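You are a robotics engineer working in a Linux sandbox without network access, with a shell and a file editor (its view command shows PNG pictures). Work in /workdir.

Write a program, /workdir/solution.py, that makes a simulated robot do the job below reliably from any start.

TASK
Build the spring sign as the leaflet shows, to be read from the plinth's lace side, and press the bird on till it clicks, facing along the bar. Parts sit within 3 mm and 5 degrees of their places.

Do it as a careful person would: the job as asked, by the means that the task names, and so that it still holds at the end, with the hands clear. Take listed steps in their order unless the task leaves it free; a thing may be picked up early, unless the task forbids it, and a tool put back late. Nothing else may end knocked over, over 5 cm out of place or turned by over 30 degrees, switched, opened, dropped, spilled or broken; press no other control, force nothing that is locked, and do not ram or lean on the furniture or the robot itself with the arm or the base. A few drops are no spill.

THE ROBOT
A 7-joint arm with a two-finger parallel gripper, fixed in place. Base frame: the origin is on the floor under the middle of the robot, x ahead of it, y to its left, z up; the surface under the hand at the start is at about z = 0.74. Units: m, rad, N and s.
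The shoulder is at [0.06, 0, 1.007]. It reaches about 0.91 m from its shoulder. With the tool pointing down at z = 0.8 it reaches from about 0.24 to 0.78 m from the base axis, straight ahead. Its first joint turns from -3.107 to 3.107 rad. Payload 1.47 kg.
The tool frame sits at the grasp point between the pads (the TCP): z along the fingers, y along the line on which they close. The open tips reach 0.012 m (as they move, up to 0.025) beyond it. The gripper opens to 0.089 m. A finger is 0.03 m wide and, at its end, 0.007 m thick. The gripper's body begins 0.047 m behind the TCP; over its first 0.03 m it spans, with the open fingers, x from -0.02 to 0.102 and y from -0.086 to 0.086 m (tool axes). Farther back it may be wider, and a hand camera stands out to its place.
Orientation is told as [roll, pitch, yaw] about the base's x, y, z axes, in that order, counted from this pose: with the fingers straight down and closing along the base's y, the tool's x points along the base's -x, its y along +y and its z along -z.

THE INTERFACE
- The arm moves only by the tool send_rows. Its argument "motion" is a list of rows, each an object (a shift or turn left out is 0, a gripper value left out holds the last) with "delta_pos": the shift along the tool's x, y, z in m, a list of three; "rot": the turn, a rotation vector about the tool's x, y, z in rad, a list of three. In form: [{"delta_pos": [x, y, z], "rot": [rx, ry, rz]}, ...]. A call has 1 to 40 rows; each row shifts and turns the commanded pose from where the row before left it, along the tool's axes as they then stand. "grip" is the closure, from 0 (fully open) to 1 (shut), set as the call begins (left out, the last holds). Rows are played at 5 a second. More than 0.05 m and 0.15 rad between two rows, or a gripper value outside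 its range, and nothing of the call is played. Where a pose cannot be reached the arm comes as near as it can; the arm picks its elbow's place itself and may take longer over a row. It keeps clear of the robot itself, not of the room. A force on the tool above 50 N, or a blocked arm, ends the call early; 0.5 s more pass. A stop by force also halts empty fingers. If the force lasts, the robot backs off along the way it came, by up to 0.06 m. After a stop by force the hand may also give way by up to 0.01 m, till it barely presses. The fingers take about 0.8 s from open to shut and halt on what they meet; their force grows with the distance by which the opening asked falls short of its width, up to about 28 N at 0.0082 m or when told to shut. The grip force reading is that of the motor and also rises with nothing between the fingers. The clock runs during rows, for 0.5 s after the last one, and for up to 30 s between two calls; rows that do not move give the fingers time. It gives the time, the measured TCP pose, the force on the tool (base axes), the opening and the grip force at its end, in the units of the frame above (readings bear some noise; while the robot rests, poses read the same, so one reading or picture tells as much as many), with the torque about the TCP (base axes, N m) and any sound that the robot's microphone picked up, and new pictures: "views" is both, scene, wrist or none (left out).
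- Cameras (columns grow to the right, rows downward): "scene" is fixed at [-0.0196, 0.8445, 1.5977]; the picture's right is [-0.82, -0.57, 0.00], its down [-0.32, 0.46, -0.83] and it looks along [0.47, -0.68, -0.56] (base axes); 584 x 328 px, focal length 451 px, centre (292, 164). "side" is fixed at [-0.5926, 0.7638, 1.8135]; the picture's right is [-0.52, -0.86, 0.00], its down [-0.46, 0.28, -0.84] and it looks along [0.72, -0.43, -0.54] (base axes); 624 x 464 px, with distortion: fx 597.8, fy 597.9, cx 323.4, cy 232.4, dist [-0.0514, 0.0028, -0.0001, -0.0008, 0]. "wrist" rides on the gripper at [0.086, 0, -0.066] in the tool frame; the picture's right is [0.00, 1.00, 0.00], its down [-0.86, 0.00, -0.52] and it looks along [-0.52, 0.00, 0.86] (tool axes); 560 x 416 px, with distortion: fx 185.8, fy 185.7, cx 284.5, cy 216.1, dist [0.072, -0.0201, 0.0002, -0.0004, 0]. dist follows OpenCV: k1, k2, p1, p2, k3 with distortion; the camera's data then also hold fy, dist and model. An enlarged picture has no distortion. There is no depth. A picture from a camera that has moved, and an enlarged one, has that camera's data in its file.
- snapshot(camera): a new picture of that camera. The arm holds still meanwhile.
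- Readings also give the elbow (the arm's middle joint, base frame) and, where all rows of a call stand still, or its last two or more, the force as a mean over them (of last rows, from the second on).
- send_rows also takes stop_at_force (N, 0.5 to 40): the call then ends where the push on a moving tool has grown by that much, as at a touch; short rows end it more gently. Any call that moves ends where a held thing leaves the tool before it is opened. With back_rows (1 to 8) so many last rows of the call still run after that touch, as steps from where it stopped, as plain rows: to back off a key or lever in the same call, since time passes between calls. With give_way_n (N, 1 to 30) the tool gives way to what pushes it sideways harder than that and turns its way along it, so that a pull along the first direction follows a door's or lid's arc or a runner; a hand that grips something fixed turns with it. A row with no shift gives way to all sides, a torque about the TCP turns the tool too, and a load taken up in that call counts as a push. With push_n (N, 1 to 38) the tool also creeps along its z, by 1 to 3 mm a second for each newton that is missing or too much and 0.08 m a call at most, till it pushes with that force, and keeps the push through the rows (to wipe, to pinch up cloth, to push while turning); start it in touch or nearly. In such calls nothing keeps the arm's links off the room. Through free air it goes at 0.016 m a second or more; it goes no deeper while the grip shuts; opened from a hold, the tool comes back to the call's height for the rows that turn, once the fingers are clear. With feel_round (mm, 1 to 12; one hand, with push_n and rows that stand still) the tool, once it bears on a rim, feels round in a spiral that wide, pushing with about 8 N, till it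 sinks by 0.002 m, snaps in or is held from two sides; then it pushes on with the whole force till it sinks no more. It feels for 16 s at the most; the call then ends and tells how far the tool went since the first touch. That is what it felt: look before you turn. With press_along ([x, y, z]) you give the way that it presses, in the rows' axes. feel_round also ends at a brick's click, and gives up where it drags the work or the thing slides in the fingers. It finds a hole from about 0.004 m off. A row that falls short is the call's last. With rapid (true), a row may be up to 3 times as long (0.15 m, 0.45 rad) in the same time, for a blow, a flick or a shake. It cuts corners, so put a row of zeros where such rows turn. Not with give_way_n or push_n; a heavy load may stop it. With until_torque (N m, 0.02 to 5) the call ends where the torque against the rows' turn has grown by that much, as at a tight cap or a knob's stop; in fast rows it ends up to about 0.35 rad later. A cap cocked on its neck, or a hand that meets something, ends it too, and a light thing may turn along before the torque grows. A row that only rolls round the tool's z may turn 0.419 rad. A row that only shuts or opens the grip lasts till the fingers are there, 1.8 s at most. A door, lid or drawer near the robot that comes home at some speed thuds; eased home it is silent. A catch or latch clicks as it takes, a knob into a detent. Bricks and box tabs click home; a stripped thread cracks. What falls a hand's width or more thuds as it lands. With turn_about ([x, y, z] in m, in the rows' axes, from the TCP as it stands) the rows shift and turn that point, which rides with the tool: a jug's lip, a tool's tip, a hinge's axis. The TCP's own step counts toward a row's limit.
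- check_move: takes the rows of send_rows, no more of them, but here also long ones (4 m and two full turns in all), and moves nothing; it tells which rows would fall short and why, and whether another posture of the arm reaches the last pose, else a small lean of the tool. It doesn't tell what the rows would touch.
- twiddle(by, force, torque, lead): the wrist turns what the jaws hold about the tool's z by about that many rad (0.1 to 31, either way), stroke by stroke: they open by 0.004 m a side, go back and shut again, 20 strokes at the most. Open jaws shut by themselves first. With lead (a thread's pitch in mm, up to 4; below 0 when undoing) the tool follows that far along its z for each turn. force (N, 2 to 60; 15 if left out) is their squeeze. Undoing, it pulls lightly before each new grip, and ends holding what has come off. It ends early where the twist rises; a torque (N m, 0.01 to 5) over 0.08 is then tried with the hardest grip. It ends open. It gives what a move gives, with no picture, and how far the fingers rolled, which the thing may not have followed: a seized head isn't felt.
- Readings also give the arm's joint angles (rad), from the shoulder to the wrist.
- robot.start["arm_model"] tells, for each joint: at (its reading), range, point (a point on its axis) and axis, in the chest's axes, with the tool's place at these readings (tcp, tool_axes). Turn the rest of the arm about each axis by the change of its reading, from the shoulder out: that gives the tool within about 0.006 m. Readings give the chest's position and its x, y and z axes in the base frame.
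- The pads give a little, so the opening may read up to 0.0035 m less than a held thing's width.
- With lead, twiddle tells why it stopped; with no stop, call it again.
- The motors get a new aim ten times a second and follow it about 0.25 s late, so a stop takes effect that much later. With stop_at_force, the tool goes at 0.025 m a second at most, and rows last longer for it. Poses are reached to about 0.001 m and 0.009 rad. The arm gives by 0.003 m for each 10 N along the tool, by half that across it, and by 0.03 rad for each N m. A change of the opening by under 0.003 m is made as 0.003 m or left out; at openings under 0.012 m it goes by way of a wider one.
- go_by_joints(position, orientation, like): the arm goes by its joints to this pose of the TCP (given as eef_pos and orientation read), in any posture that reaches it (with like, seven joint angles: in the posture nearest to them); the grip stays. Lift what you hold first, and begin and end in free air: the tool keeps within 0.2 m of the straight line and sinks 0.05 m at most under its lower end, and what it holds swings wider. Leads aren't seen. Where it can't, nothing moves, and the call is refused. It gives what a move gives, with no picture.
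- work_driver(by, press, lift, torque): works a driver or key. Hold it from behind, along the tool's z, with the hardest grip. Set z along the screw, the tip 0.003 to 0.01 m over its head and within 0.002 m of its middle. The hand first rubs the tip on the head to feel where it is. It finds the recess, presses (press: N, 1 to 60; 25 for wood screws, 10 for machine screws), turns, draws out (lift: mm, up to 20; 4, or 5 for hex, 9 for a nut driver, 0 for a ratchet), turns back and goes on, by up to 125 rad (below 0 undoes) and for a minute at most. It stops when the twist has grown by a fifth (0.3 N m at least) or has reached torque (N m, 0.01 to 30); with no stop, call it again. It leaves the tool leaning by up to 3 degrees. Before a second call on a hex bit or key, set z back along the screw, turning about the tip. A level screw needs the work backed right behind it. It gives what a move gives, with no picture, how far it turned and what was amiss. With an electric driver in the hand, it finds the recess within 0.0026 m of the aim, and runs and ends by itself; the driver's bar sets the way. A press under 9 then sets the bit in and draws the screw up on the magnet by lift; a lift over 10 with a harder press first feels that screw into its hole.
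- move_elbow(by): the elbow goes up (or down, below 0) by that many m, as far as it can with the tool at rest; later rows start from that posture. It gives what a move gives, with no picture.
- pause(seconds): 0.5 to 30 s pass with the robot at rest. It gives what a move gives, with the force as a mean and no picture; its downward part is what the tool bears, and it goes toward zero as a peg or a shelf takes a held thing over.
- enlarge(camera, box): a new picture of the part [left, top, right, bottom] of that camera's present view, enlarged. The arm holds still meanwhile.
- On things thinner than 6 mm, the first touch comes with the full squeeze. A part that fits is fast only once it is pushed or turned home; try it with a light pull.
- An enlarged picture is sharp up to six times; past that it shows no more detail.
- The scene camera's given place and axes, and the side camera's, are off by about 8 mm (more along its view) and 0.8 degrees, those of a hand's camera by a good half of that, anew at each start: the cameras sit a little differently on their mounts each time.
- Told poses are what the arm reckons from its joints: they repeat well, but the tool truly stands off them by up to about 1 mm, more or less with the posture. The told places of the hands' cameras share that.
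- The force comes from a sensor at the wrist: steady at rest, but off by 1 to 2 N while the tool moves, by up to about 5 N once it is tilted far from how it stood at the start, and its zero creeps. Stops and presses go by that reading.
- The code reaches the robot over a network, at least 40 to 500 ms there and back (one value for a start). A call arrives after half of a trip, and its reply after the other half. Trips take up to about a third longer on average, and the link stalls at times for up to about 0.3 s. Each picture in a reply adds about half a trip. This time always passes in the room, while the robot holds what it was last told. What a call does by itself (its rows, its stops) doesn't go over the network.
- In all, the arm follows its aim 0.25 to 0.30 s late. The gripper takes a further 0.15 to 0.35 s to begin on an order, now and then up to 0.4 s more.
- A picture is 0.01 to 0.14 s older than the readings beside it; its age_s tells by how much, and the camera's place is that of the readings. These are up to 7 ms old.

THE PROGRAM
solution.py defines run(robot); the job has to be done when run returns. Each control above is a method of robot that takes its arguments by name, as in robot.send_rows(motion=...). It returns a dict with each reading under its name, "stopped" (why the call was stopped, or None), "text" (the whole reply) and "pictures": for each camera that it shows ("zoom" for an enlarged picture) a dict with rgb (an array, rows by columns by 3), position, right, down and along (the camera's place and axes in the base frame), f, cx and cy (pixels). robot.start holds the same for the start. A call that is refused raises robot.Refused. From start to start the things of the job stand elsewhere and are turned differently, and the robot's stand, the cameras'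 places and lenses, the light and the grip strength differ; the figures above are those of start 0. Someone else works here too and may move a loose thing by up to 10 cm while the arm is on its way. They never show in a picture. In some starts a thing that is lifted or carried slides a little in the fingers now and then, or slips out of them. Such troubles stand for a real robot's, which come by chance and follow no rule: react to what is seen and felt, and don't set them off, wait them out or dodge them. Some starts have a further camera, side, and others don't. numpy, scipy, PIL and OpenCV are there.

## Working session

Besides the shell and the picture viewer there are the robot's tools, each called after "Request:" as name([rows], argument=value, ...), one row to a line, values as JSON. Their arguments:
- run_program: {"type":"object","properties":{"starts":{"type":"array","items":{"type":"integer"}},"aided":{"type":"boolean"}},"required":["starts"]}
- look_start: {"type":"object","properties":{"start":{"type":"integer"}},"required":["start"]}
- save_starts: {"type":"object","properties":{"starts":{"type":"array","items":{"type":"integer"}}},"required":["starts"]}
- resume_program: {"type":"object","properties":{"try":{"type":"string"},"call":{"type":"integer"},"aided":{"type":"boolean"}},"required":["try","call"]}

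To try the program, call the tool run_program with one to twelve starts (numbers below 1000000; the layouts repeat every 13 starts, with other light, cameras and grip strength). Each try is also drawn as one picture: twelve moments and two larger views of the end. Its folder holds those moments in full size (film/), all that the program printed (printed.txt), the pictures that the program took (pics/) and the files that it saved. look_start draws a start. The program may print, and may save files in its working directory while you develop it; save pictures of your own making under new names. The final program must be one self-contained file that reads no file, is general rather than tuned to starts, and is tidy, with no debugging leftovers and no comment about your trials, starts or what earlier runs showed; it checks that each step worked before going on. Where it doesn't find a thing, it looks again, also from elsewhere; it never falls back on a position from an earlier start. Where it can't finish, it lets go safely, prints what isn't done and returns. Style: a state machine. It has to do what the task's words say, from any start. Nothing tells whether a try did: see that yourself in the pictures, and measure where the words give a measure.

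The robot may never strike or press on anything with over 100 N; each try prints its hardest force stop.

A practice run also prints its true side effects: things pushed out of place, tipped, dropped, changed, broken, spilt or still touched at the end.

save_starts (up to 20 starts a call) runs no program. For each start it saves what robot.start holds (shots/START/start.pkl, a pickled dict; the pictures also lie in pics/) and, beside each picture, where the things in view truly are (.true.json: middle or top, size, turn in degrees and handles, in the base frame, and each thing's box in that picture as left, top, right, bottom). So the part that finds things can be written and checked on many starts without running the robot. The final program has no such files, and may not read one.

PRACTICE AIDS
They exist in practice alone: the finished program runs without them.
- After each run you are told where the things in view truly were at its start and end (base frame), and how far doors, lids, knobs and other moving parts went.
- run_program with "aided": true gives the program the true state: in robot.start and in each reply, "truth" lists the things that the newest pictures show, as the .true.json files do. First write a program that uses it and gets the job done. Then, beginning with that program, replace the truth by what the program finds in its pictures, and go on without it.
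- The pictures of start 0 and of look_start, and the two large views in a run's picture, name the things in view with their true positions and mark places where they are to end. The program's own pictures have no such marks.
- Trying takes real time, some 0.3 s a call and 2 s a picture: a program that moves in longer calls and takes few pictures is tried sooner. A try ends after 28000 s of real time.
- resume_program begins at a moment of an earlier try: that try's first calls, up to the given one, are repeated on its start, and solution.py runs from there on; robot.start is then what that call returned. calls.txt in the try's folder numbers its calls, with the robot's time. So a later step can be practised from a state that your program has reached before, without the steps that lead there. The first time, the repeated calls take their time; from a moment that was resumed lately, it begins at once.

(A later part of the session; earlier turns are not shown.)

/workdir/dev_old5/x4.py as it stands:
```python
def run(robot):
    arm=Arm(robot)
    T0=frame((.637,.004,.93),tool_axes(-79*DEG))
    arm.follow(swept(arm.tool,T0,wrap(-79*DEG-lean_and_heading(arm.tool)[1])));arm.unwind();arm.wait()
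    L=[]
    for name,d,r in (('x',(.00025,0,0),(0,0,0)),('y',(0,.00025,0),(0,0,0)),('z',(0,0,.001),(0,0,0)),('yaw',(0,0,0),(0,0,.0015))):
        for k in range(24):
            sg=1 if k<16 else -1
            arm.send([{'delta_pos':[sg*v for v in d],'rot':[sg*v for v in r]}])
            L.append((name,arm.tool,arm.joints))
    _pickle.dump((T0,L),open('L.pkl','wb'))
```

```bash
cd /workdir && cat dev/g_plan.py
```

```text
# ---------------------------------------------------------------- keeping clear

FAR_APART = 40 * MM
CLEAR_MIDDLE, CLEAR_HALF = (0, -0.33), (1.3, 0.66)    # the wrist picture above the fingers, as slopes


def box_gaps(boxes, halves, bodies):
    """For each row of boxes (frames, and half sizes), its least gap to the things (shape and pose)."""
    gaps = np.full(len(boxes), FAR_APART)
    if not len(boxes) or not bodies:
        return gaps
    others = np.concatenate([pose @ shape.boxes for shape, pose in bodies])
    sizes = np.concatenate([shape.halves for shape, _ in bodies])
    offsets = np.einsum("knmi,mij->knmj", boxes[:, :, None, :3, 3] - others[:, :3, 3], others[:, :3, :3], optimize=True)
    rough = np.linalg.norm(np.maximum(np.abs(offsets) - sizes, 0), axis=3) - np.linalg.norm(halves, axis=1)[:, None]
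    k, n, m = np.nonzero(rough < FAR_APART)
    own = boxes[k, n, :3, :3].transpose(0, 2, 1) @ others[m, :3, :3]
    fixed = np.broadcast_to(np.eye(3), own.shape)
    crossed = np.cross(own[:, :, None], fixed[:, None]).reshape(-1, 9, 3)
    lines = unit(np.concatenate([own, fixed, crossed + 1e-6], 1))
    between = (np.abs(lines @ offsets[k, n, m, :, None]) - np.abs(lines) @ sizes[m, :, None]
               - np.abs(lines @ own.transpose(0, 2, 1)) @ halves[n, :, None])
    np.minimum.at(gaps, k, between.max(axis=(1, 2), initial=-1))
    return gaps


def gap_to(shape, pose, bodies):
    return box_gaps(pose @ shape.boxes[None], shape.halves, bodies)[0]


def lowest_points(boxes, halves):
    return (boxes[..., 2, 3] - (np.abs(boxes[..., 2, :3]) * halves).sum(-1)).min(-1)


def hand_boxes(tools, opening, load=None):
    """The boxes of the hand, the wrist and the load (its shape, and its pose in the tool) at each tool pose."""
    hand, tools = hand_shape(opening), np.asarray(tools)
    boxes, halves = [tools[:, None] @ hand.boxes, wrist_links(tools)[0][:, None]], [hand.halves, [WRIST_HALF]]
    if load:
        boxes.append(tools[:, None] @ load[1] @ load[0].boxes)
        halves.append(load[0].halves)
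    return np.concatenate(boxes, 1), np.concatenate(halves)


def within_reach(tool):
    """The pose, drawn in toward the shoulder as far as the arm needs."""
    while wrist_links(tool[None])[1][0] > WRIST_REACH - 5 * MM:
        tool = shifted(tool, 5 * MM * unit((SHOULDER - tool[:3, 3]) * (1, 1, 0.3)))
    return tool


def swept(start, goal, spin):
    """Row poses from start to goal, with the heading turning by spin."""
    (lean, heading), (last_lean, _) = lean_and_heading(start), lean_and_heading(goal)
    count = int(max(apart(start, goal)[0] / (30 * MM), (abs(spin) + np.linalg.norm(last_lean - lean)) / 0.12)) + 1
    return [frame(start[:3, 3] + s * (goal[:3, 3] - start[:3, 3]),
                  rot(lean + s * (last_lean - lean)) @ tool_axes(heading + s * spin))
            for s in np.arange(1, count + 1) / count]


def routes(arm, goal, bodies, floor, load=None):
    """For each way of turning, row poses up, across and down to the goal, as low as clears things and floor."""
    start = arm.tool
    turn = wrap(lean_and_heading(goal)[1] - lean_and_heading(start)[1])
    roll = arm.joints[6] + bearing_of(goal[:3, 3]) - bearing_of(start[:3, 3])
    spins = sorted(turn + 2 * np.pi * np.array([-1, 0, 1]), key=lambda s: max(abs(roll - s), 3.0) + 0.01 * abs(s))
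    for spin in spins[:2]:
        for height in np.arange(min(start[2, 3], goal[2, 3]), max(start[2, 3], 1.2), 25 * MM):
            a, b = (within_reach(raised(T, height - T[2, 3])) if height > T[2, 3] else T for T in (start, goal))
            boxes, halves = hand_boxes([a] + swept(a, b, spin), arm.opening, load)
            if lowest_points(boxes, halves).min() > floor and box_gaps(boxes, halves, bodies).min() > 18 * MM:
                yield swept(start, a, 0) * (a is not start) + swept(a, b, spin) + swept(b, goal, 0) * (b is not goal)
                break


def viewpoint(arm, shape, pose, direction, bodies, floor, hiders):
    """A tool pose whose camera sees all of the shape from about that direction, or None."""
    point, distance = apply(pose, shape.middle), 0.21 + 0.3 * shape.radius
    ways = np.array([UP] + [rot((0, 0, a * DEG)) @ rot((0, b * DEG, 0)) @ UP
                            for a in range(0, 360, 20) for b in (15, 30, 45)])
    ways = ways[[not any(hider.hides(apply(inv(at), [point]), apply(inv(at), point + distance * way))[0]
                         for hider, at in hiders) for way in ways]]
    outward, heading, mount = bearing_of(point), lean_and_heading(arm.tool)[1], arm.camera.mount
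    corners, options = apply(pose, shape.box_corners()) - point, []
    for turn in np.arange(-120, 121, 30) * DEG:
        for tilt in (0, 0.3, 0.6):
            R = tool_axes(outward + turn, tilt)
            for way in ways:
                x, y, z = -way @ R @ mount[:3, :3]
                if abs(x) < 0.6 * z and -0.7 * z < y < 0.1 * z:
                    place, seen = point + distance * way - R @ mount[:3, 3], (corners - distance * way) @ R @ mount[:3, :3]
                    cut_off = np.abs(seen[:, :2] / np.maximum(seen[:, 2:], MM) - CLEAR_MIDDLE) - CLEAR_HALF
                    cost = (3 * np.linalg.norm(way - direction) + 0.1 * abs(turn) + 0.3 * abs(x)
                            + 0.15 * abs(wrap(outward + turn - heading)) + 20 * max(abs(place[1]) - 0.45, 0)
                            + 4 * max(cut_off.max(), 0))
                    options.append((cost, frame(place, R)))
    costs, tools = np.array([cost for cost, _ in options]), np.array([tool for _, tool in options]).reshape(-1, 4, 4)
    boxes, halves = hand_boxes(tools, arm.opening)
    free = np.flatnonzero((wrist_links(tools)[1] < WRIST_REACH - 10 * MM) & (lowest_points(boxes, halves) > floor))
    best, least = None, np.inf
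    for k in sorted(free[box_gaps(boxes[free], halves, bodies) > 25 * MM], key=costs.item):
        if costs[k] < least and (cost := costs[k] + 3 * arm.kinematics.strain(tools[k])) < least:
            best, least = tools[k], cost
    return best


# ---------------------------------------------------------------- grasps

HALF_TURNS = [np.eye(4), turned(z=np.pi)]


class Grasp:
    """Where the tool sits in a part's frame, the part's width there, and how poor a hold that is.

    final is the added cost of fitting the part with this grasp, None if it only serves for moving it.
    A slanted grasp comes in askew, and the pads tip the part as they close.
    """

    def __init__(self, tool, width, opening, cost, final):
        self.tool, self.width, self.opening, self.cost, self.final = tool, width, opening, cost, final
        self.entry = tool

    def slanted(self, angle):
        pivot = frame((tip_of(self.width) - 8 * MM) * UP)
        other = Grasp(self.tool, self.width, self.opening + 6 * MM, self.cost + 8 * abs(angle), self.final)
        other.entry = self.tool @ pivot @ turned(x=angle) @ inv(pivot)
        return other


def way_in(tools, up=UP):
    """The way up from a grasp that keeps the pads clear of a part: upright, unless the part leans."""
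    closing = tools[..., :3, 1]
    return unit(up - (closing @ up)[..., None] * closing)


def pinches(closing, width, bearing, angles, floors=(), least=0.4, final=None, cost=0.0, gap=9, down=-UP):
    """Grasps that close along an axis of the part, with the fingers leaning from down by each of the angles.

    The pads cover as much of the bearing points as they can (that share at least) and stay off the
    floors, given as (normal, offset).  final gives the cost of fitting from the angle and the camera's side.
    """
    across, grasps = np.abs(np.cross(closing, down)), []
    shifts = np.array([(a, b) for a in np.arange(-24, 25) for b in np.arange(-20, 30, 0.5)])
    for angle in angles:
        z = np.sin(angle * DEG) * across + np.cos(angle * DEG) * down
        x = np.cross(closing, z)
        tips = bearing.mean(0) + shifts @ [x, z]
        for normal, offset in floors:
            tips = tips[tips @ normal - 16 * abs(x @ normal) - (width / 2 + 7) * abs(closing @ normal) >= offset]
        sideways, back = np.abs((tips @ x)[:, None] - bearing @ x), (tips @ z)[:, None] - bearing @ z
        cover = np.clip(np.minimum(16 - sideways, np.minimum(back, 41 - back)) / 4, 0, 1).mean(1)
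        if len(tips) and cover.max() >= least:
            tip = tips[np.argmax(cover - 1e-4 * (back.mean(1) + sideways.mean(1)))]
            for side in (1, -1):
                tool = frame(tip * MM - tip_of(width * MM) * z, np.c_[side * x, side * closing, z])
                grasps.append(Grasp(tool, width * MM, (width + 2 * gap) * MM, cost + 0.5 * (1 - cover.max()),
                                    final and final(angle, np.sign(side * x @ across))))
    return grasps


def patch(axis, u0, u1, z0, z1):
    """Points (mm) of a rectangle in the plane of that axis and z."""
    return np.array([u * axis + z * UP for u in np.linspace(u0, u1, 7) for z in np.linspace(z0, z1, 7)])


def floor_of(shape, rest, margin=2.2):
    """The table as a floor in the frame of a part that rests that way."""
    return rest[2, :3], (shape.corners @ rest[2, :3]).min() / MM + margin


class Part(Thing):
    """A thing to be fitted: its place on the plinth, how deep it sinks there, and how it can be held."""

    def __init__(self, name, shape, colours, rests, place, sink, grasps, likenesses=(np.eye(4),), details=()):
        super().__init__(name, shape, colours, rests, likenesses)
        self.place, self.sink, self.grasps = place, sink, grasps
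        self.details = details    # small features that need a picture of their own

    @lru_cache(None)
    def fouled_grasps(self, up):
        """With that direction of the part pointing up, which grasps the open hand can't come down to."""
        fouled = []
        for grasp in self.grasps:
            hand, way = hand_shape(grasp.opening), way_in(grasp.tool, unit(up))
            X = np.vstack([self.shape.edges[0][::4] - height * MM * way for height in range(0, 61, 10)])
            off = np.abs(apply(inv(grasp.entry), X)[:, None] - hand.boxes[:, :3, 3]) - hand.halves
            fouled.append(off.max(2).min() < 1.5 * MM)
        return np.array(fouled)

    def distrust(self, grasp):
        """Make the grasp, and those much like it, less likely to be chosen again."""
        for other in self.grasps:
            distance, angle = apart(other.entry, grasp.entry)
            other.cost += 0.8 * (distance < 10 * MM and angle < 0.15)


def letter_part(name, slot):
    shape, tulip = LETTERS[name], name == "tulip"
    rests = [np.eye(4), turned(x=93.6 * DEG), turned(x=-93.6 * DEG), turned(y=90 * DEG), turned(y=-90 * DEG)]
    standing, back, face, right, left = (floor_of(shape, rest) for rest in rests)
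    figure, base = patch(X_AXIS, -12, 12, 43, 76), patch(Y_AXIS, -9, 9, 1, 19)
    breadth, brow = (28, patch(Y_AXIS, -4, 4, 72, 80)) if tulip else (42, patch(Y_AXIS, -4, 4, 61, 71))
    leans = range(-50, 51, 5)

    def final(angle, side):
        return 0.03 * abs(angle) if side > 0 and abs(angle) <= 15 else None

    high = pinches(Y_AXIS, 12, patch(X_AXIS, -10, 10, 68, 80), leans, cost=0.4, gap=10)
    high += pinches(X_AXIS, breadth, brow, leans, cost=0.5)
    grasps = pinches(Y_AXIS, 12, figure, leans, final=final, gap=10) + high
    grasps += [grasp.slanted(sign * 10 * DEG) for grasp in high for sign in (1, -1)]
    grasps += pinches(X_AXIS, 44, base, leans, [standing], 0.2, cost=0.3)
    for sign, side, flat in ((1, right, face), (-1, left, back)):
        grasps += pinches(Y_AXIS, 12, figure, sign * np.arange(30, 121, 10), [side], cost=0.1)
        grasps += pinches(Y_AXIS, 12, figure, sign * np.arange(45, 136, 15), [(side[0], side[1] + 17)], 0.25, cost=0.7, gap=6)
        grasps += pinches(X_AXIS, 44, base, sign * np.arange(25, 71, 5), [standing, flat], 0.08, cost=0.3)
        grasps += pinches(X_AXIS, 44, base, sign * np.arange(50, 131, 10), [flat], 0.2, cost=0.3)
        grasps += pinches(X_AXIS, 44, base, sign * np.arange(60, 181, 15), [(flat[0], flat[1] + 4)], 0.2, cost=0.9, gap=6)
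        grasps += pinches(X_AXIS, breadth, brow, sign * np.arange(60, 121, 15), [flat], 0.3, cost=1.0, gap=6)
    place = frame((SLOT_X[slot], 0, PLINTH_TOP - SLOT_DEPTH))
    return Part(name, shape, [p.colour for p in shape.prisms[:-1]], rests, place, SLOT_DEPTH, grasps,
                HALF_TURNS if tulip else HALF_TURNS[:1])


def post_part(name, hole):
    rests = [np.eye(4), turned(y=90 * DEG)]
    top, lying = patch(X_AXIS, 0, 0, 92, 119), [floor_of(POST, rests[1], 1.7)]
    grasps = pinches(Y_AXIS, 12, top, range(-45, 46, 5), final=lambda angle, side: 0.01 * abs(angle))
    grasps += pinches(Y_AXIS, 12, top, range(30, 71, 5), lying, 0.08, lambda angle, side: 0.01 * angle, 0.3)
    grasps += pinches(Y_AXIS, 12, patch(X_AXIS, 0, 0, 50, 70), range(50, 131, 10), lying, 0.08)
    for low in (52, 78, 104):
        grasps += pinches(Y_AXIS, 12, patch(X_AXIS, 0, 0, low, low + 16), range(60, 121, 15), lying, 0.08, cost=0.8, gap=4)
    ends = [np.eye(4), frame(POST_LENGTH * UP) @ turned(x=np.pi)]
    likenesses = [end @ turned(z=a * DEG) for end in ends for a in range(0, 360, 15)]
    place = frame((HOLE_X[hole], 0, PLINTH_TOP - HOLE_DEPTH))
    return Part(name, POST, ["pale"], rests, place, HOLE_DEPTH, grasps, likenesses, [POST_TOP])


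def bar_part():
    """A bar that lies on its side is righted by way of standing it on its end."""
    rests, grasps = [np.eye(4), turned(x=90 * DEG), turned(y=90 * DEG)], []
    for (cost, low), gap in product(((0.0, 10), (0.15, 18), (0.4, 25), (1.0, 30)), (6, 3.5)):
        grasps += pinches(Y_AXIS, 22, patch(X_AXIS, -10, 10, low, 35), (-15, 0, 15), cost=cost + 0.3 * (gap < 6), gap=gap,
                          final=lambda angle, side: 0.03 * abs(angle))
    grasps += [grasp.slanted(angle * DEG) for grasp in grasps for angle in (-14, -7, 7, 14)]
    for leans, rest in (((-50, -40, 40, 50), np.eye(4)), ((-140, -130, 130, 140), turned(x=np.pi))):
        grasps += pinches(Y_AXIS, 22, patch(X_AXIS, -10, 10, 10, 25), leans, [floor_of(BEAM, rest)], cost=0.5, gap=6)
    for side, x, (cost, low, gap) in product((1, -1), (-32, 32), ((0.3, -6, 6), (1.0, 4, 4))):
        bearing = np.array([(x + u, side * y, 17.75) for u in (-8, 0, 8) for y in np.linspace(low, 10, 5)])
        grasps += pinches(UP, 35.5, bearing, (-50, -40, 0, 40, 50), [floor_of(BEAM, turned(x=side * 90 * DEG))],
                          cost=cost, gap=gap, down=-side * Y_AXIS)
    place = frame((0, 0, PLINTH_TOP - HOLE_DEPTH + POST_LENGTH - BAR_HOLE_DEPTH))
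    return Part("bar", BAR, ["white"], rests, place, BAR_HOLE_DEPTH, grasps, HALF_TURNS, [PEG])


def bird_part(bar):
    rests = [np.eye(4), turned(x=99 * DEG), turned(x=-99 * DEG)]
    beak_and_tail = np.array([(0, -2, 36), (0, 2, 36), (0, -4, 39.5), (0, 4, 39.5)])
    head_and_foot = np.array([(x, y, 22.25) for x in (6, 10, 14) for y in (-3, 0, 3)])
    grasps = pinches(Y_AXIS, 12, patch(X_AXIS, -10, 12, 17, 36), range(-40, 41, 10), [(UP, 14)], gap=10,
                     final=lambda angle, side: (0.0 if side > 0 else 0.2) if angle == 0 else None)
    for sign, rest in ((-1, rests[1]), (1, rests[2])):
        floor = [floor_of(BIRD, rest, 1.7)]
        grasps += pinches(X_AXIS, 55, beak_and_tail, sign * np.arange(25, 141, 5), floor, 0.2, cost=0.3, gap=7)
        grasps += pinches(rest[1, :3].round(6) * sign, 44.5, head_and_foot, range(-45, 46, 5), floor, 0.2,
                          cost=0.8, gap=8, down=-rest[2, :3])
    return Part("bird", BIRD, ["orange"], rests, raised(bar.place, BAR_HEIGHT), PEG_HEIGHT, grasps)


# ---------------------------------------------------------------- choosing the next move of a part

REGRASP_COST = 3.0
LIFT = 50 * MM


def tool_costs(tools, ways, grasp_width, opening, bodies, level):
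    """How awkward each tool pose is for taking or leaving a part along its way up; infinite where it can't be."""
    z, rise = tools[:, :3, 2], np.zeros_like(tools)
    rise[:, :3, 3] = ways
    tilt = np.arccos(np.clip(-z[:, 2], -1, 1))
    outward = unit((tools[:, :3, 3] - SHOULDER) * (1, 1, 0))
    inward = np.maximum(-(z * outward).sum(1), 0)
    stretch = np.maximum(wrist_links(tools)[1], wrist_links(tools + LIFT * rise)[1])
    costs = (0.4 * tilt ** 2 + 2 * inward + 15 * np.maximum(stretch - 0.615, 0) + 10 * np.maximum(0.3 - stretch, 0)
             + 0.3 * ((tools[:, :3, 0] * outward).sum(1) < -0.95))
    usable = np.flatnonzero((tilt < 68 * DEG) & (inward < 0.65) & (stretch < WRIST_REACH) & (stretch > 0.24))
    usable = usable[lowest_points(*hand_boxes(tools[usable], grasp_width)) > level + 1.2 * MM]
    gaps = np.full(len(tools), -1.0)
    gaps[usable] = FAR_APART
    for height in (0, LIFT / 2, LIFT, 2 * LIFT):
        boxes, halves = hand_boxes(tools[usable] + height * rise[usable], opening)
        gaps[usable] = np.minimum(gaps[usable], box_gaps(boxes, halves, bodies))
        usable = usable[gaps[usable] > 1.5 * MM]
    return np.where(gaps > 1.5 * MM, costs + 2.5 * np.maximum(1 - gaps / (12 * MM), 0) ** 2, np.inf)


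def grasp_costs(part, poses, bodies, level, wanted=None, taking=False):
    """The cost of each of the part's grasps (columns) at each of the poses (rows)."""
    costs = np.full((len(poses), len(part.grasps)), np.inf)
    chosen = [k for k in range(len(part.grasps)) if wanted is None or wanted[k]]
    for width, opening in {(part.grasps[k].width, part.grasps[k].opening) for k in chosen}:
        group = [k for k in chosen if part.grasps[k].width == width and part.grasps[k].opening == opening]
        square = np.array([part.grasps[k].tool for k in group])
        held = np.array([part.grasps[k].entry for k in group]) if taking else square
        for first in range(0, len(poses), 12):
            tools, squares = ((np.array(poses[first:first + 12])[:, None] @ T).reshape(-1, 4, 4) for T in (held, square))
            costs[first:first + 12, group] = tool_costs(tools, way_in(squares), width, opening, bodies,
                                                        level).reshape(-1, len(group))
    costs[np.array([part.fouled_grasps(tuple(pose[2, :3].round(1))) for pose in poses], bool).reshape(costs.shape)] = np.inf
    return costs + [grasp.cost for grasp in part.grasps]


def free_spots(near, bodies, table, count=3):
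    """Roomy spots on the table within easy reach, those near the given point first."""
    spots = np.array([(x, y, table.level + 20 * MM) for x in np.arange(0.34, 0.66, 0.02)
                      for y in np.arange(-0.44, 0.45, 0.02)])
    spots = spots[[table.margin(spot) > 90 * MM and 0.36 < np.hypot(*(spot - SHOULDER)[:2]) < 0.64 for spot in spots]]
    room = np.full(len(spots), 0.12)
    for shape, pose in bodies:
        local = apply(inv(pose), spots)
        room = np.minimum(room, np.linalg.norm(local - np.clip(local, shape.lo, shape.hi), axis=1))
    chosen = []
    for k in np.argsort(0.08 * np.linalg.norm(spots - near, axis=1) - room):
        if room[k] > 45 * MM and all(np.linalg.norm(spots[k] - spot) > 0.12 for spot in chosen):
            chosen.append(spots[k])
    return chosen[:count]


def roomy(part, poses, bodies, table):
    """Those of the poses at which the part is well on the table and clear of the things."""
    gaps = box_gaps(np.array(poses).reshape(-1, 1, 4, 4) @ part.shape.boxes, part.shape.halves, bodies)
    return [pose for pose, gap in zip(poses, gaps) if gap > 15 * MM
            and min(map(table.margin, apply(pose, [part.shape.lo, part.shape.hi]))) > 30 * MM]


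def rest_poses(part, rests, bodies, table):
    """Poses in which the part may be set down on the way."""
    choices = product(free_spots(part.pose[:3, 3], bodies, table), rests, np.arange(0, 360, 30) * DEG)
    return roomy(part, [part.resting(rest, yaw, spot, table.level) for spot, rest, yaw in choices], bodies, table)


class Move:
    """Take the part at one pose with a grasp, and leave it at another; final if that is its place."""

    def __init__(self, grasp, start, end, final):
        self.grasp, self.start, self.end, self.final = grasp, start, end, final


def cheapest_move(part, starts, taking, ends, leaving, places, kinematics):
    """The move of least cost that the arm can reach, or None.  The first few ends are the part's places."""
    checked = set()
    while np.isfinite(total := taking.min(0) + leaving.min(0, initial=np.inf)).any():
        g = total.argmin()
        i, j, grasp = taking[:, g].argmin(), leaving[:, g].argmin(), part.grasps[g]
        if ("taking", i, g) not in checked:
            checked.add(("taking", i, g))
            taking[i, g] += 2 * kinematics.strain(starts[i] @ grasp.entry)
        elif ("leaving", j, g) not in checked:
            checked.add(("leaving", j, g))
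            leaving[j, g] += 2 * kinematics.strain(ends[j] @ grasp.tool)
        else:
            note("cost", None, total[g])
            return Move(grasp, starts[i], ends[j], bool(j < places))
    return None


def plan_move(part, place, bodies, table, kinematics, direct=False):
    """The first move of the cheapest way to the place, setting the part down between grasps if need be."""
    starts = [part.pose @ turn for turn in part.likenesses]
    places = [place @ turn for turn in part.likenesses if turn[2, 2] > 0]
    final = np.array([np.inf if grasp.final is None else grasp.final for grasp in part.grasps])
    taking = grasp_costs(part, starts, bodies, table.level, taking=True)
    ends, leaving = places, grasp_costs(part, places, bodies, table.level, np.isfinite(final)) + final
    if not direct and (taking.min(0) + leaving.min(0)).min() > REGRASP_COST:
        stops = rest_poses(part, part.rests[1:] if part.shape is POST else part.rests, bodies, table)
        onward = leaving.min(0)
        square = np.array([grasp.entry is grasp.tool for grasp in part.grasps])
        at_stops = grasp_costs(part, stops, bodies, table.level, square | np.isfinite(taking.min(0)))
        for _ in range(3):
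            by_stop = at_stops + (at_stops + onward)[:, square].min(1, keepdims=True) + REGRASP_COST
            onward = np.minimum(onward, by_stop.min(0, initial=np.inf))
        ends, leaving = places + stops, np.vstack([leaving, by_stop])
    return cheapest_move(part, starts, taking, ends, leaving, len(places), kinematics)


def plan_shift(part, bodies, later, table, kinematics):
    """A short move that keeps the part easy to take once the things stand as they will later; None if needless."""
    offsets = sorted(product(range(-60, 61, 30), range(-70, 71, 10)), key=lambda xy: np.hypot(*xy))
    stops = roomy(part, [part.pose @ frame((x * MM, y * MM, 0)) for x, y in offsets], bodies, table)
    here, *there = grasp_costs(part, [part.pose, *stops], later, table.level, taking=True).min(1)
    if here < min(there, default=np.inf) + 1.0:
        return None
    taking = grasp_costs(part, [part.pose], bodies, table.level, taking=True)
    leaving = grasp_costs(part, stops, bodies, table.level, np.isfinite(taking[0]))
    leaving += np.array([[cost + 4 * apart(part.pose, stop)[0]] for cost, stop in zip(there, stops)]).reshape(-1, 1)
    return cheapest_move(part, [part.pose], taking, stops, leaving, 0, kinematics)


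def fingertip_poses(part):
    """Tool poses that set the shut fingertips on top of the part."""
    X, shape = apply(part.pose, part.shape.edges[0]), part.shape
    length = np.where(shape.hi - shape.lo == max(shape.hi - shape.lo), shape.hi - shape.lo, 0)
    leans = [np.zeros(3)] + [tilt * rot((0, 0, a * DEG)) @ X_AXIS for tilt in (0.2, 0.4, 0.6, 0.85) for a in range(0, 360, 30)]
    along, poses = np.arctan2(*(part.pose[1::-1, :3] @ length)), []
    for share in (0, 0.15, -0.15, 0.3, -0.3):
        spot = apply(part.pose, shape.middle + share * length)
        distances = np.linalg.norm((X - spot)[:, :2], axis=1)
        near = X[distances < max(12 * MM, distances.min() + 4 * MM)]
        top = near[near[:, 2] > near[:, 2].max() - MM].mean(0)
        for lean, heading in product(leans, along + np.arange(8) * np.pi / 4):
            R = rot(lean) @ tool_axes(heading)
            lowest = np.r_[np.clip(-5 * R[2, :2], -1, 1) * (13 * MM, 5 * MM), tip_of(0)]
            poses.append((abs(share), frame(top - R @ lowest, R)))
    return np.array([off for off, _ in poses]), np.array([pose for _, pose in poses])


def plan_drag(part, bodies, table, kinematics, tried):
    """Where to set the fingertips on a part that can't be grasped, and how far to draw it; or None.

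    It is drawn to where it can be grasped, or else toppled, and not along the ways that were tried before.
    """
    def gaps(shift):
        way = np.array([shifted(part.pose, s * shift) for s in np.linspace(0, 1, 9)])
        return box_gaps(way[:, None] @ part.shape.boxes, part.shape.halves, bodies)

    def price(shift, taking):
        height, width = np.ptp(apply(part.pose, part.shape.corners) @ np.c_[UP, unit(shift)], axis=0)
        return (min(taking, 9 if height > 1.5 * width else 12) + 12 * np.linalg.norm(shift) - 80 * gaps(shift)[-1]
                + sum(2 * max(unit(shift) @ unit(before), 0) ** 2 for before in tried))

    shifts = [far * MM * rot((0, 0, a * DEG)) @ X_AXIS for far in (25, 50, 90, 140) for a in range(0, 360, 15)]
    shifts = [shift for shift in shifts if gaps(shift).min() > min(gaps(shift)[0], 3 * MM) - MM
              and table.margin(apply(part.pose, part.shape.middle) + shift) > 70 * MM]
    takings = grasp_costs(part, [shifted(part.pose, shift) for shift in shifts], bodies, table.level, taking=True)
    off_middle, tools = fingertip_poses(part)
    costs = tool_costs(tools, UP, 0, 0, bodies, table.level) + 5 * off_middle
    handy, options = np.argsort(costs)[:min(np.isfinite(costs).sum(), 60)], []
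    for shift, taking in zip(shifts, takings.min(1)):
        on_the_way = [tool_costs(tools[handy] + frame(s * shift) - np.eye(4), UP, 0, 0, bodies, table.level)
                      for s in (0.25, 0.5, 0.75, 1)]
        total = price(shift, taking) + costs[handy] + np.max(on_the_way, 0) + np.abs(tools[handy, :3, 1] @ unit(shift))
        options += [(cost, tool, shift) for cost, tool in zip(total, tools[handy]) if np.isfinite(cost)]
    return next(((tool, shift) for _, tool, shift in sorted(options, key=lambda option: option[0])
                 if kinematics.strain(tool) + kinematics.strain(shifted(tool, shift)) < 0.3), None)


def plan_clearing(part, bodies, table, kinematics):
    """A move of a part that is in the way to a free spot, or None."""
    taking = grasp_costs(part, [part.pose], bodies, table.level, taking=True)
    stops = rest_poses(part, part.rests, bodies + [part.body], table)
    stops = [stop for stop in stops if stop[2, :3] @ part.pose[2, :3] > 0.9]
    leaving = grasp_costs(part, stops, bodies, table.level, np.isfinite(taking[0]))
    return cheapest_move(part, [part.pose], taking, stops, leaving, 0, kinematics)


def plan_leaving(grasp, held, ends, bodies, level, kinematics):
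    """The best of the poses to leave a part at, as it really sits in the fingers; or None."""
    tools = np.array(ends).reshape(-1, 4, 4) @ inv(held)
    costs = tool_costs(tools, UP, grasp.width, grasp.opening, bodies, level - 4 * MM)
    return next((ends[k] for k in np.argsort(costs)
                 if np.isfinite(costs[k]) and kinematics.posture(tools[k]) is not None), None)
```

```bash
cd /workdir && ./nt 033 56 '' 200 | awk '/c1[2-9][0-9]|c2[0-9][0-9]/' | head -90; cat dev/t37.py; cat nt
```

```text
400 c130 base S: 0.98 (0.2 0.1 -0.1 | 0 0 0)
500 c134 located S: lead 0.25 (520.5 -172.2 761.4 | -70.6 70.6 68.3) #20 #21
514 c134 planned S: w12 final False cost 7.4 tilt 1>0 end (480.0 -211.7 761.5 | -69.3 69.3 69.3)
518 c136 hover S: sup 0.98 like 0.70 d (-0.2 0 0.7 | -0.1 0 0) #22
520 c144 closed S: w 11.9 err (-0.4 0.1 0.5 | -0.2 0 -0.2) F [-0.3 -0.2  0. ] q [ 0.3  0.4 -0.6  2.2  0.3  0.6  1.1]
522 c146 hold S: sup 0.99 w 11.9 d (0.4 0 0.5 | 0 0.2 0.1) #23
524 c148 hold S: sup 1.00 w 11.9 d (0.1 0 0.1 | 0 0 0.1) #24
526 c150 sunk S: off (0.8 -0.2 0.2 | -0.1 -0.1 0.1) F [-0.4 -0.1  0.5] touch10 
545 c157 located S: lead 0.22 (480.6 -211.6 761.6 | -70.9 70.5 68.5) #25 #26
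555 c157 planned S: w12 final False cost 7.4 tilt 1>0 end (460.0 -271.7 761.5 | -69.3 69.3 69.3)
559 c159 hover S: sup 0.97 like 0.71 d (-0.1 0.4 0.6 | -0.1 0 0) #27
563 c171 closed S: w 11.9 err (-0.2 0 -0.1 | -0.1 0.4 -0.1) F [-0.1 -0.1  0.3] q [ 0.4  0.4 -0.7  2.3  0.4  0.5  1. ]
565 c173 hold S: sup 0.99 w 11.9 d (0.2 -0.1 0.4 | -0.1 0 0) #28
566 c175 hold S: sup 0.99 w 11.9 d (0.1 0 0.1 | 0 0 0) #29
569 c177 sunk S: off (0.8 0.3 -1.7 | 0.2 0.1 0.3) F [-0.7 -0.1  0.9] touch11 
580 c184 located S: lead 0.24 (459.8 -273.7 761.4 | -70.6 70.9 67.9) #30 #31
585 c184 planned S: w12 final False cost 7.4 tilt 2>0 end (434.1 -304.8 761.5 | -46.7 80.9 46.7)
590 c186 hover S: sup 0.95 like 0.70 d (-0.2 -0.4 0.6 | -0.2 0 0) #32
594 c194 closed S: w 11.9 err (0.3 0.1 1.1 | -0.1 0.4 0.1) F [-0.2 -0.3  0.5] q [ 0.4  0.4 -0.8  2.3  0.5  0.6  0.7]
596 c196 hold S: sup 0.99 w 11.9 d (0.2 0.3 0.4 | 0.2 0 0) #33
600 c199 hold S: sup 1.00 w 11.9 d (0.2 0 0.2 | 0.1 0 0.1) #34
603 c201 sunk S: off (1.0 -0.9 -0.8 | -0.1 -0.2 0.1) F [-0.5 -0.4  0.8] touch11 
619 c208 located S: lead 0.27 (435.2 -306.0 761.3 | -48.1 82.1 46.3) #35 #36
628 c208 planned S: w12 final False cost 7.4 tilt 1>0 end (394.1 -344.8 761.5 | -46.7 80.9 46.7)
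632 c210 hover S: sup 0.96 like 0.70 d (0.1 0.7 0.6 | 0.3 0 0.1) #37
636 c218 closed S: w 11.9 err (-0.3 0.1 0.3 | 0.4 0.3 0) F [-0.2 -0.1  0.6] q [ 0.1  0.4 -0.6  2.2  0.4  0.6  1.3]
639 c220 hold S: sup 0.96 w 11.9 d (0.3 0 0.5 | 0 0.2 -0.2) #38
641 c222 hold S: sup 0.96 w 11.9 d (-0.2 -0.1 0 | 0 0.1 0) #39
645 c224 sunk S: off (1.4 -0.5 -1.2 | -0.3 -0.1 0.1) F [ 0.  -0.7  0.7] touch11 
661 c232 located S: lead 0.24 (394.3 -346.6 761.6 | -48.1 82.3 46.3) #40 #41
669 c232 planned S: w12 final False cost 7.4 tilt 1>0 end (394.1 -344.8 761.5 | -46.7 80.9 46.7)
674 c234 hover S: sup 0.98 like 0.66 d (-0.2 0 0.2 | 0.1 0 0) #42
677 c240 closed S: w 11.9 err (0.3 0 0.4 | 0.1 0.1 -0.2) F [-0.1 -0.4  0.5] q [-0.   0.4 -0.6  2.2  0.4  0.6  1.2]
680 c242 hold S: sup 1.00 w 11.9 d (0.7 0 0.6 | 0 -0.1 0) #43
681 c244 hold S: sup 1.00 w 11.9 d (0 0 0.2 | -0.1 0 0) #44
684 c246 sunk S: off (1.3 -0.2 0.4 | 0.1 0 0) F [-0.2 -0.4  0.8] touch11 
698 c253 located S: lead 0.23 (394.9 -344.7 761.7 | -47.8 82.5 45.9) #45 #46
707 c253 planned S: w12 final False cost 7.4 tilt 1>0 end (394.1 -344.8 761.5 | -46.7 80.9 46.7)
711 c255 hover S: sup 0.94 like 0.70 d (0.2 0.1 0.3 | -0.1 0 0) #47
714 c260 closed S: w 11.9 err (-0.3 0.1 0.7 | 0 0 0.3) F [ 0.1 -0.5  0.2] q [ 0.   0.4 -0.7  2.2  0.4  0.6  1.1]
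716 c262 hold S: sup 0.98 w 11.9 d (0.2 0.3 0.4 | 0.2 0 0.1) #48
717 c264 hold S: sup 1.00 w 11.9 d (0.1 0.1 0.2 | 0 0 0.1) #49
721 c266 sunk S: off (0.8 0.2 -0.2 | 0.2 0.1 0) F [-0.1 -0.4  0.7] touch11 
732 c274 located S: lead 0.24 (394.8 -345.2 761.7 | -47.8 82.5 45.9) #50 #51
738 c274 planned S: w12 final False cost 7.4 tilt 1>0 end (394.1 -344.8 761.5 | -46.7 80.9 46.7)
741 c276 hover S: sup 0.94 like 0.69 d (0 0.5 0.2 | 0 0 0) #52
744 c284 closed S: w 11.9 err (-0.2 0.2 -0.7 | -0.1 0.2 -0.1) F [-0.2 -0.3  0.4] q [ 0.   0.4 -0.7  2.2  0.4  0.6  1.1]
746 c286 hold S: sup 0.98 w 11.9 d (0.6 0.1 0.7 | 0 0 0) #53
748 c288 hold S: sup 0.97 w 11.9 d (0 -0.1 0.2 | -0.1 0 0.1) #54
750 c290 sunk S: off (1.2 -0.2 0.1 | 0 -0.1 0.1) F [-0.5 -0.6  1.1] touch11 
764 c297 located S: lead 0.20 (395.1 -344.8 762.2 | -48.0 82.4 45.9) #55 #56
774 c297 planned S: w12 final False cost 4.0 tilt 61>29 end (420.0 -300.0 739.5 | 0 0 30.0)
# at the first "planned none" of a run: what would be done now
exec(open('dev/lib2.py').read())
import re
run=sys.argv[1]
for st in map(int,sys.argv[2:]):
    calls=[int(re.search(r' c(\d+) ',l)[1]) for l in open(f'runs/{run}_start{st}/notes.txt') if re.search('planned .*: none',l)]
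    S=pickle.load(open(f'runs/{run}_start{st}/states.pkl','rb'));c=calls[0];b=restore(S[c][1],st);p=b.part;t=time.time()
    m=plan_move(p,b.seat_for(p),b.bodies(p),b.table,b.arm.kinematics)
    print(st,c,p.name,six(p.pose),'move',m and (m.grasp.width,m.final,six(m.end)),'%.0fs'%(time.time()-t))
    if m is None:
        tried=[]
        for _ in range(3):
            t=time.time();d=plan_drag(p,b.bodies(p),b.table,b.arm.kinematics,tried)
            print('   drag',d and (six(d[0]),d[1]*1e3),'%.0fs'%(time.time()-t))
            if d is None: break
            tried.append(d[1])
#!/bin/bash
# nt run start [pattern]
grep -v -e ' went ' -e ' found ' /workdir/runs/$1_start$2/notes.txt | grep -E "${3:-.}" | sed -e 's/stopped in row \([0-9]*\): the force on the tool/touch\1/' -e 's/-0\.0/0/g' -e 's/\b0\.0\b/0/g' | cut -c1-${4:-230}
```

```bash
cd /workdir && cat dev/z_note.py dev/x4.py; cat dev/lib2.py
```

```text
np.set_printoptions(suppress=True,linewidth=200,precision=1)
import time as _time, pickle as _pickle
_n=[0];_t0=_time.time()
def _six(T): return '(%s | %s)'%(' '.join('%.1f'%v for v in T[:3,3]*1e3),' '.join('%.1f'%v for v in rotvec(T[:3,:3])/DEG))
def _draw(view,items,tag):
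    im=view.raw[...,::-1].copy()
    for shape,pose in items:
        X,_,o=shape.edges_seen(apply(inv(pose),view.pose[:3,3]))
        if not len(X): continue
        W=apply(pose,X);h=view.hidden(W,[])
        for u,oo in zip(view.project(W[~h]),o[~h]):
            x,y=int(round(u[0])),int(round(u[1]))
            if 0<=x<im.shape[1] and 0<=y<im.shape[0]: im[y:y+2,x:x+2]=(0,255,0) if oo else (255,255,0)
    _n[0]+=1;cv2.imwrite('d%03d_%s.jpg'%(_n[0],tag.replace(' ','_')),im,[1,88]);return _n[0]
_calls=[0];_cost=[0]
def _dump(b):
    d={k:v for k,v in b.__dict__.items() if k in('level','table','calibrated','bar_has_room','troubles','overviews','sinkings','held','idle_force')}
    d['table']=None if b.table is None else dict(b.table.__dict__)
    d['things']=[(t.pose,t.fitted,getattr(t,'picks',0)) for t in b.things];d['cam']=dict(b.arm.camera.__dict__);d['kin']=dict(b.arm.kinematics.__dict__)
    d['part']=None if b.part is None else b.things.index(b.part)
    d['move']=None if b.move is None else (dict(b.move.grasp.__dict__),b.move.start,b.move.end,b.move.final)
    d['arm']=(b.arm.tool,b.arm.joints,b.arm.opening);d['all']={k:v for k,v in b.__dict__.items() if isinstance(v,(bool,int,float))}
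    return d
class _Counted:
    def __init__(s,r): s._r=r;s.start=r.start;s.Refused=r.Refused
    def __getattr__(s,k):
        f=getattr(s._r,k)
        def g(**kw):
            _calls[0]+=1;return f(**kw)
        return g
def run(robot):
    SignBuilder(_Counted(robot)).run()
_states={}
def note(what,b,*a):
    if what=='wiped':
        open('notes.txt','a').write('    wiped %s F %s\n'%(a[0][:3,3]*1e3,a[1]));return
    if what=='cost': _cost[0]=a[0];return
    if what=='state':
        _states[_calls[0]]=(a[0].name,_dump(b));_pickle.dump(_states,open('states.pkl','wb'));return
    if what=='data':
        V=[(cv2.imencode('.jpg',v.raw[...,::-1],[1,97,cv2.IMWRITE_JPEG_SAMPLING_FACTOR,cv2.IMWRITE_JPEG_SAMPLING_FACTOR_444])[1],v.f,v.centre,v.tool,v.opening) for v in a[1]]
        with open('data.pkl','ab') as f: _pickle.dump((a[0],_calls[0],V,a[2],_dump(b)),f)
        return
    if what=='from': b._from=b.arm.tool;return
    p=b.part;n=p.name if p else '';arm=b.arm;s=''
    if what=='calibrated': s='sup %.2f lace %s plinth %s'%(a[0],a[1],_six(a[2]))
    elif what=='found': n=a[0].name;s='lead %.2f %s'%(a[1],_six(a[0].pose) if a[0].pose is not None else None)
    elif what=='located':
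        s='lead %.2f %s'%(a[1],_six(p.pose) if p.pose is not None else None)
        for v in a[0][-2:]: s+=' #%d'%_draw(v,[p.body] if p.pose is not None else [],'loc_'+n)
    elif what=='planned':
        m=b.move;s='none' if m is None else 'w%d final %s cost %.1f tilt %d>%d end %s'%(m.grasp.width/MM,m.final,_cost[0],np.arccos(max(-1,min(1,-(m.start@m.grasp.entry)[2,2])))/DEG,np.arccos(max(-1,min(1,-(m.end@m.grasp.tool)[2,2])))/DEG,_six(m.end))
    elif what=='hover': s='sup %.2f like %.2f d %s #%d'%(a[2],b.shows(p,[a[0]]),_six(inv(b.move.start)@a[1]),_draw(a[0],[(p.shape,a[1])],'hover_'+n))
    elif what=='closed': s='w %.1f err %s F %s q %s'%(arm.opening/MM,_six(inv(a[0])@arm.tool),arm.force,arm.joints)
    elif what=='hold': s='sup %.2f w %.1f d %s #%d'%(a[2],arm.opening/MM,_six(inv(arm.tool@b.held)@a[1]),_draw(a[0],[(p.shape,a[1]),b.plinth.body],'hold_'+n))
    elif what=='lined': s='off %s'%(_six(inv(a[1])@arm.tool@b.held))
    elif what=='went':
        d=apart(arm.tool,a[0])
        if d[0]<.005 and d[1]<.03 and abs(arm.joints[2])<.8: return
        s='short %.0f mm %.2f q %s to %s'%(d[0]*1e3,d[1],arm.joints,_six(a[0]))
    elif what in('sunk','felt','pushed','eased'): s='off %s F %s %s %s'%(_six(inv(a[0])@arm.tool@b.held),arm.force,(arm.stopped or '')[:40],[l[:150] for l in arm.told.split('\n') if l.split(':')[0] not in('clock','eef_pos','orientation','wrist_force','mean force','wrist_torque','grip_width','gripper_force','joint angles','elbow','chest position','chest axes','joints allow a turn about the tool\'s z of') and 'stopped' not in l and l.strip()] or '')
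    elif what=='verified':
        p=a[2];n=p.name;s='sup %.2f off %s'%(a[1],_six(inv(frame(p.shape.middle))@inv(a[3])@p.pose@frame(p.shape.middle)))
        for v in a[0]: s+=' #%d'%_draw(v,[p.body],'ver_'+n)
    elif what=='pic': s='#%d'%_draw(a[0],a[1:],'pic_'+n)
    elif what=='trouble' and not isinstance(a[1],Trouble):
        import traceback;s='CRASH '+traceback.format_exc()
    elif what=='trouble': s='%s %s at %s from %s w %.1f'%(a[0],a[1],_six(a[2]),_six(getattr(b,'_from',a[2])),arm.opening/MM)
    else: s=' '.join(_six(x) if getattr(x,'shape',0)==(4,4) else '%.2f'%x if isinstance(x,float) else '#%d'%_draw(x,[p.body] if p and p.pose is not None else [],what) if isinstance(x,View) else str(x) for x in a)
    with open('notes.txt','a') as f: f.write('%3d c%d %s %s: %s\n'%(_time.time()-_t0,_calls[0],what,n,s))


import random as _r
_r.seed()
_grip=SignBuilder.grip;_follow=Arm.follow;_done=set();_armed=[None]
CH={'bar':.4,'bird':.2,'left post':.45,'right post':.45}
def _drop(self,b,rows):
    note('inject',b,self.tool)
    _follow(self,rows,grip=float(np.clip(1-(self.opening+.006)/FULL_OPENING,0,1)))
    self.open_to(0)
    raise Trouble('injected')
def grip(self):
    state=_grip(self);n=self.part.name
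    if state is State.CARRY and n not in _done and _r.random()<CH.get(n,.2):
        _done.add(n)
        if _r.random()<.4: _drop(self.arm,self,[raised(self.arm.tool,.005)]*2)
        _armed[0]=(self,_r.randint(1,10))
    return state
def follow(self,poses,**o):
    if _armed[0] is None: return _follow(self,poses,**o)
    (b,k),_armed[0]=_armed[0],None
    k=min(k,len(poses)//2)
    if k: _follow(self,poses[:k])
    _drop(self,b,poses[k:k+1]*2)
SignBuilder.grip=grip;Arm.follow=follow
import glob,pickle,sys,time,io
def note(*a): pass
for _f in sorted(glob.glob('/workdir/dev/[a-h]_*.py')): exec(compile(open(_f).read(),_f,'exec'))
sys.path.insert(0,'/workdir')
from mont import mont
np.set_printoptions(suppress=True,linewidth=200,precision=2)
def six(T): return '(%s | %s)'%(' '.join('%.1f'%v for v in T[:3,3]*1e3),' '.join('%.1f'%v for v in rotvec(T[:3,:3])/DEG))
class FakeRobot:
    class Refused(Exception): pass
    def __init__(s,start): s.start=pickle.load(open(f'/workdir/shots/{start%13}/start.pkl','rb'))
_B={}
def restore(d,start=0,b=None):
    if b is None:
        if 'b' not in _B: _B['b']=SignBuilder(FakeRobot(start))
        b=_B['b']
    for k in('level','calibrated','bar_has_room','troubles','overviews','sinkings','held','idle_force'):
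        if k in d: setattr(b,k,d[k])
    if d['table'] is not None: b.table=Table.__new__(Table);b.table.__dict__.update(d['table'])
    for t,(p,f,n) in zip(b.things,d['things']): t.pose,t.fitted,t.picks=p,f,n
    b.arm.camera.__dict__.update(d['cam']);b.arm.kinematics.__dict__.update(d['kin'])
    b.part=None if d['part'] is None else b.things[d['part']]
    if d['move'] is not None:
        g=Grasp.__new__(Grasp);g.__dict__.update(d['move'][0]);b.move=Move(g,*d['move'][1:])
    if 'arm' in d: b.arm.tool,b.arm.joints,b.arm.opening=d['arm']
    return b
def records(run,start):
    f=open(f'/workdir/runs/{run}_start{start}/data.pkl','rb')
    while True:
        try: yield pickle.load(f)
        except EOFError: return
def views_of(V,b):
    return [View({'rgb':cv2.imdecode(j,1)[...,::-1].copy(),'f':f,'cx':c[0]+.5,'cy':c[1]+.5},t,o,b.arm.camera) for j,f,c,t,o in V]
def draw(view,items,scale=1):
    im=np.clip(view.raw,0,255).astype(np.uint8)[...,::-1].copy()
    if scale!=1: im=cv2.resize(im,None,fx=scale,fy=scale,interpolation=cv2.INTER_CUBIC)
    for shape,pose in items:
        X,_,o=shape.edges_seen(apply(inv(pose),view.pose[:3,3]))
        if not len(X): continue
        W=apply(pose,X);h=view.hidden(W,[])
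        for u,oo in zip((view.project(W[~h])+.5)*scale-.5,o[~h]):
            x,y=int(round(u[0])),int(round(u[1]))
            if 0<=x<im.shape[1] and 0<=y<im.shape[0]: im[y:y+2,x:x+2]=(0,255,0) if oo else (255,255,0)
    return im
```

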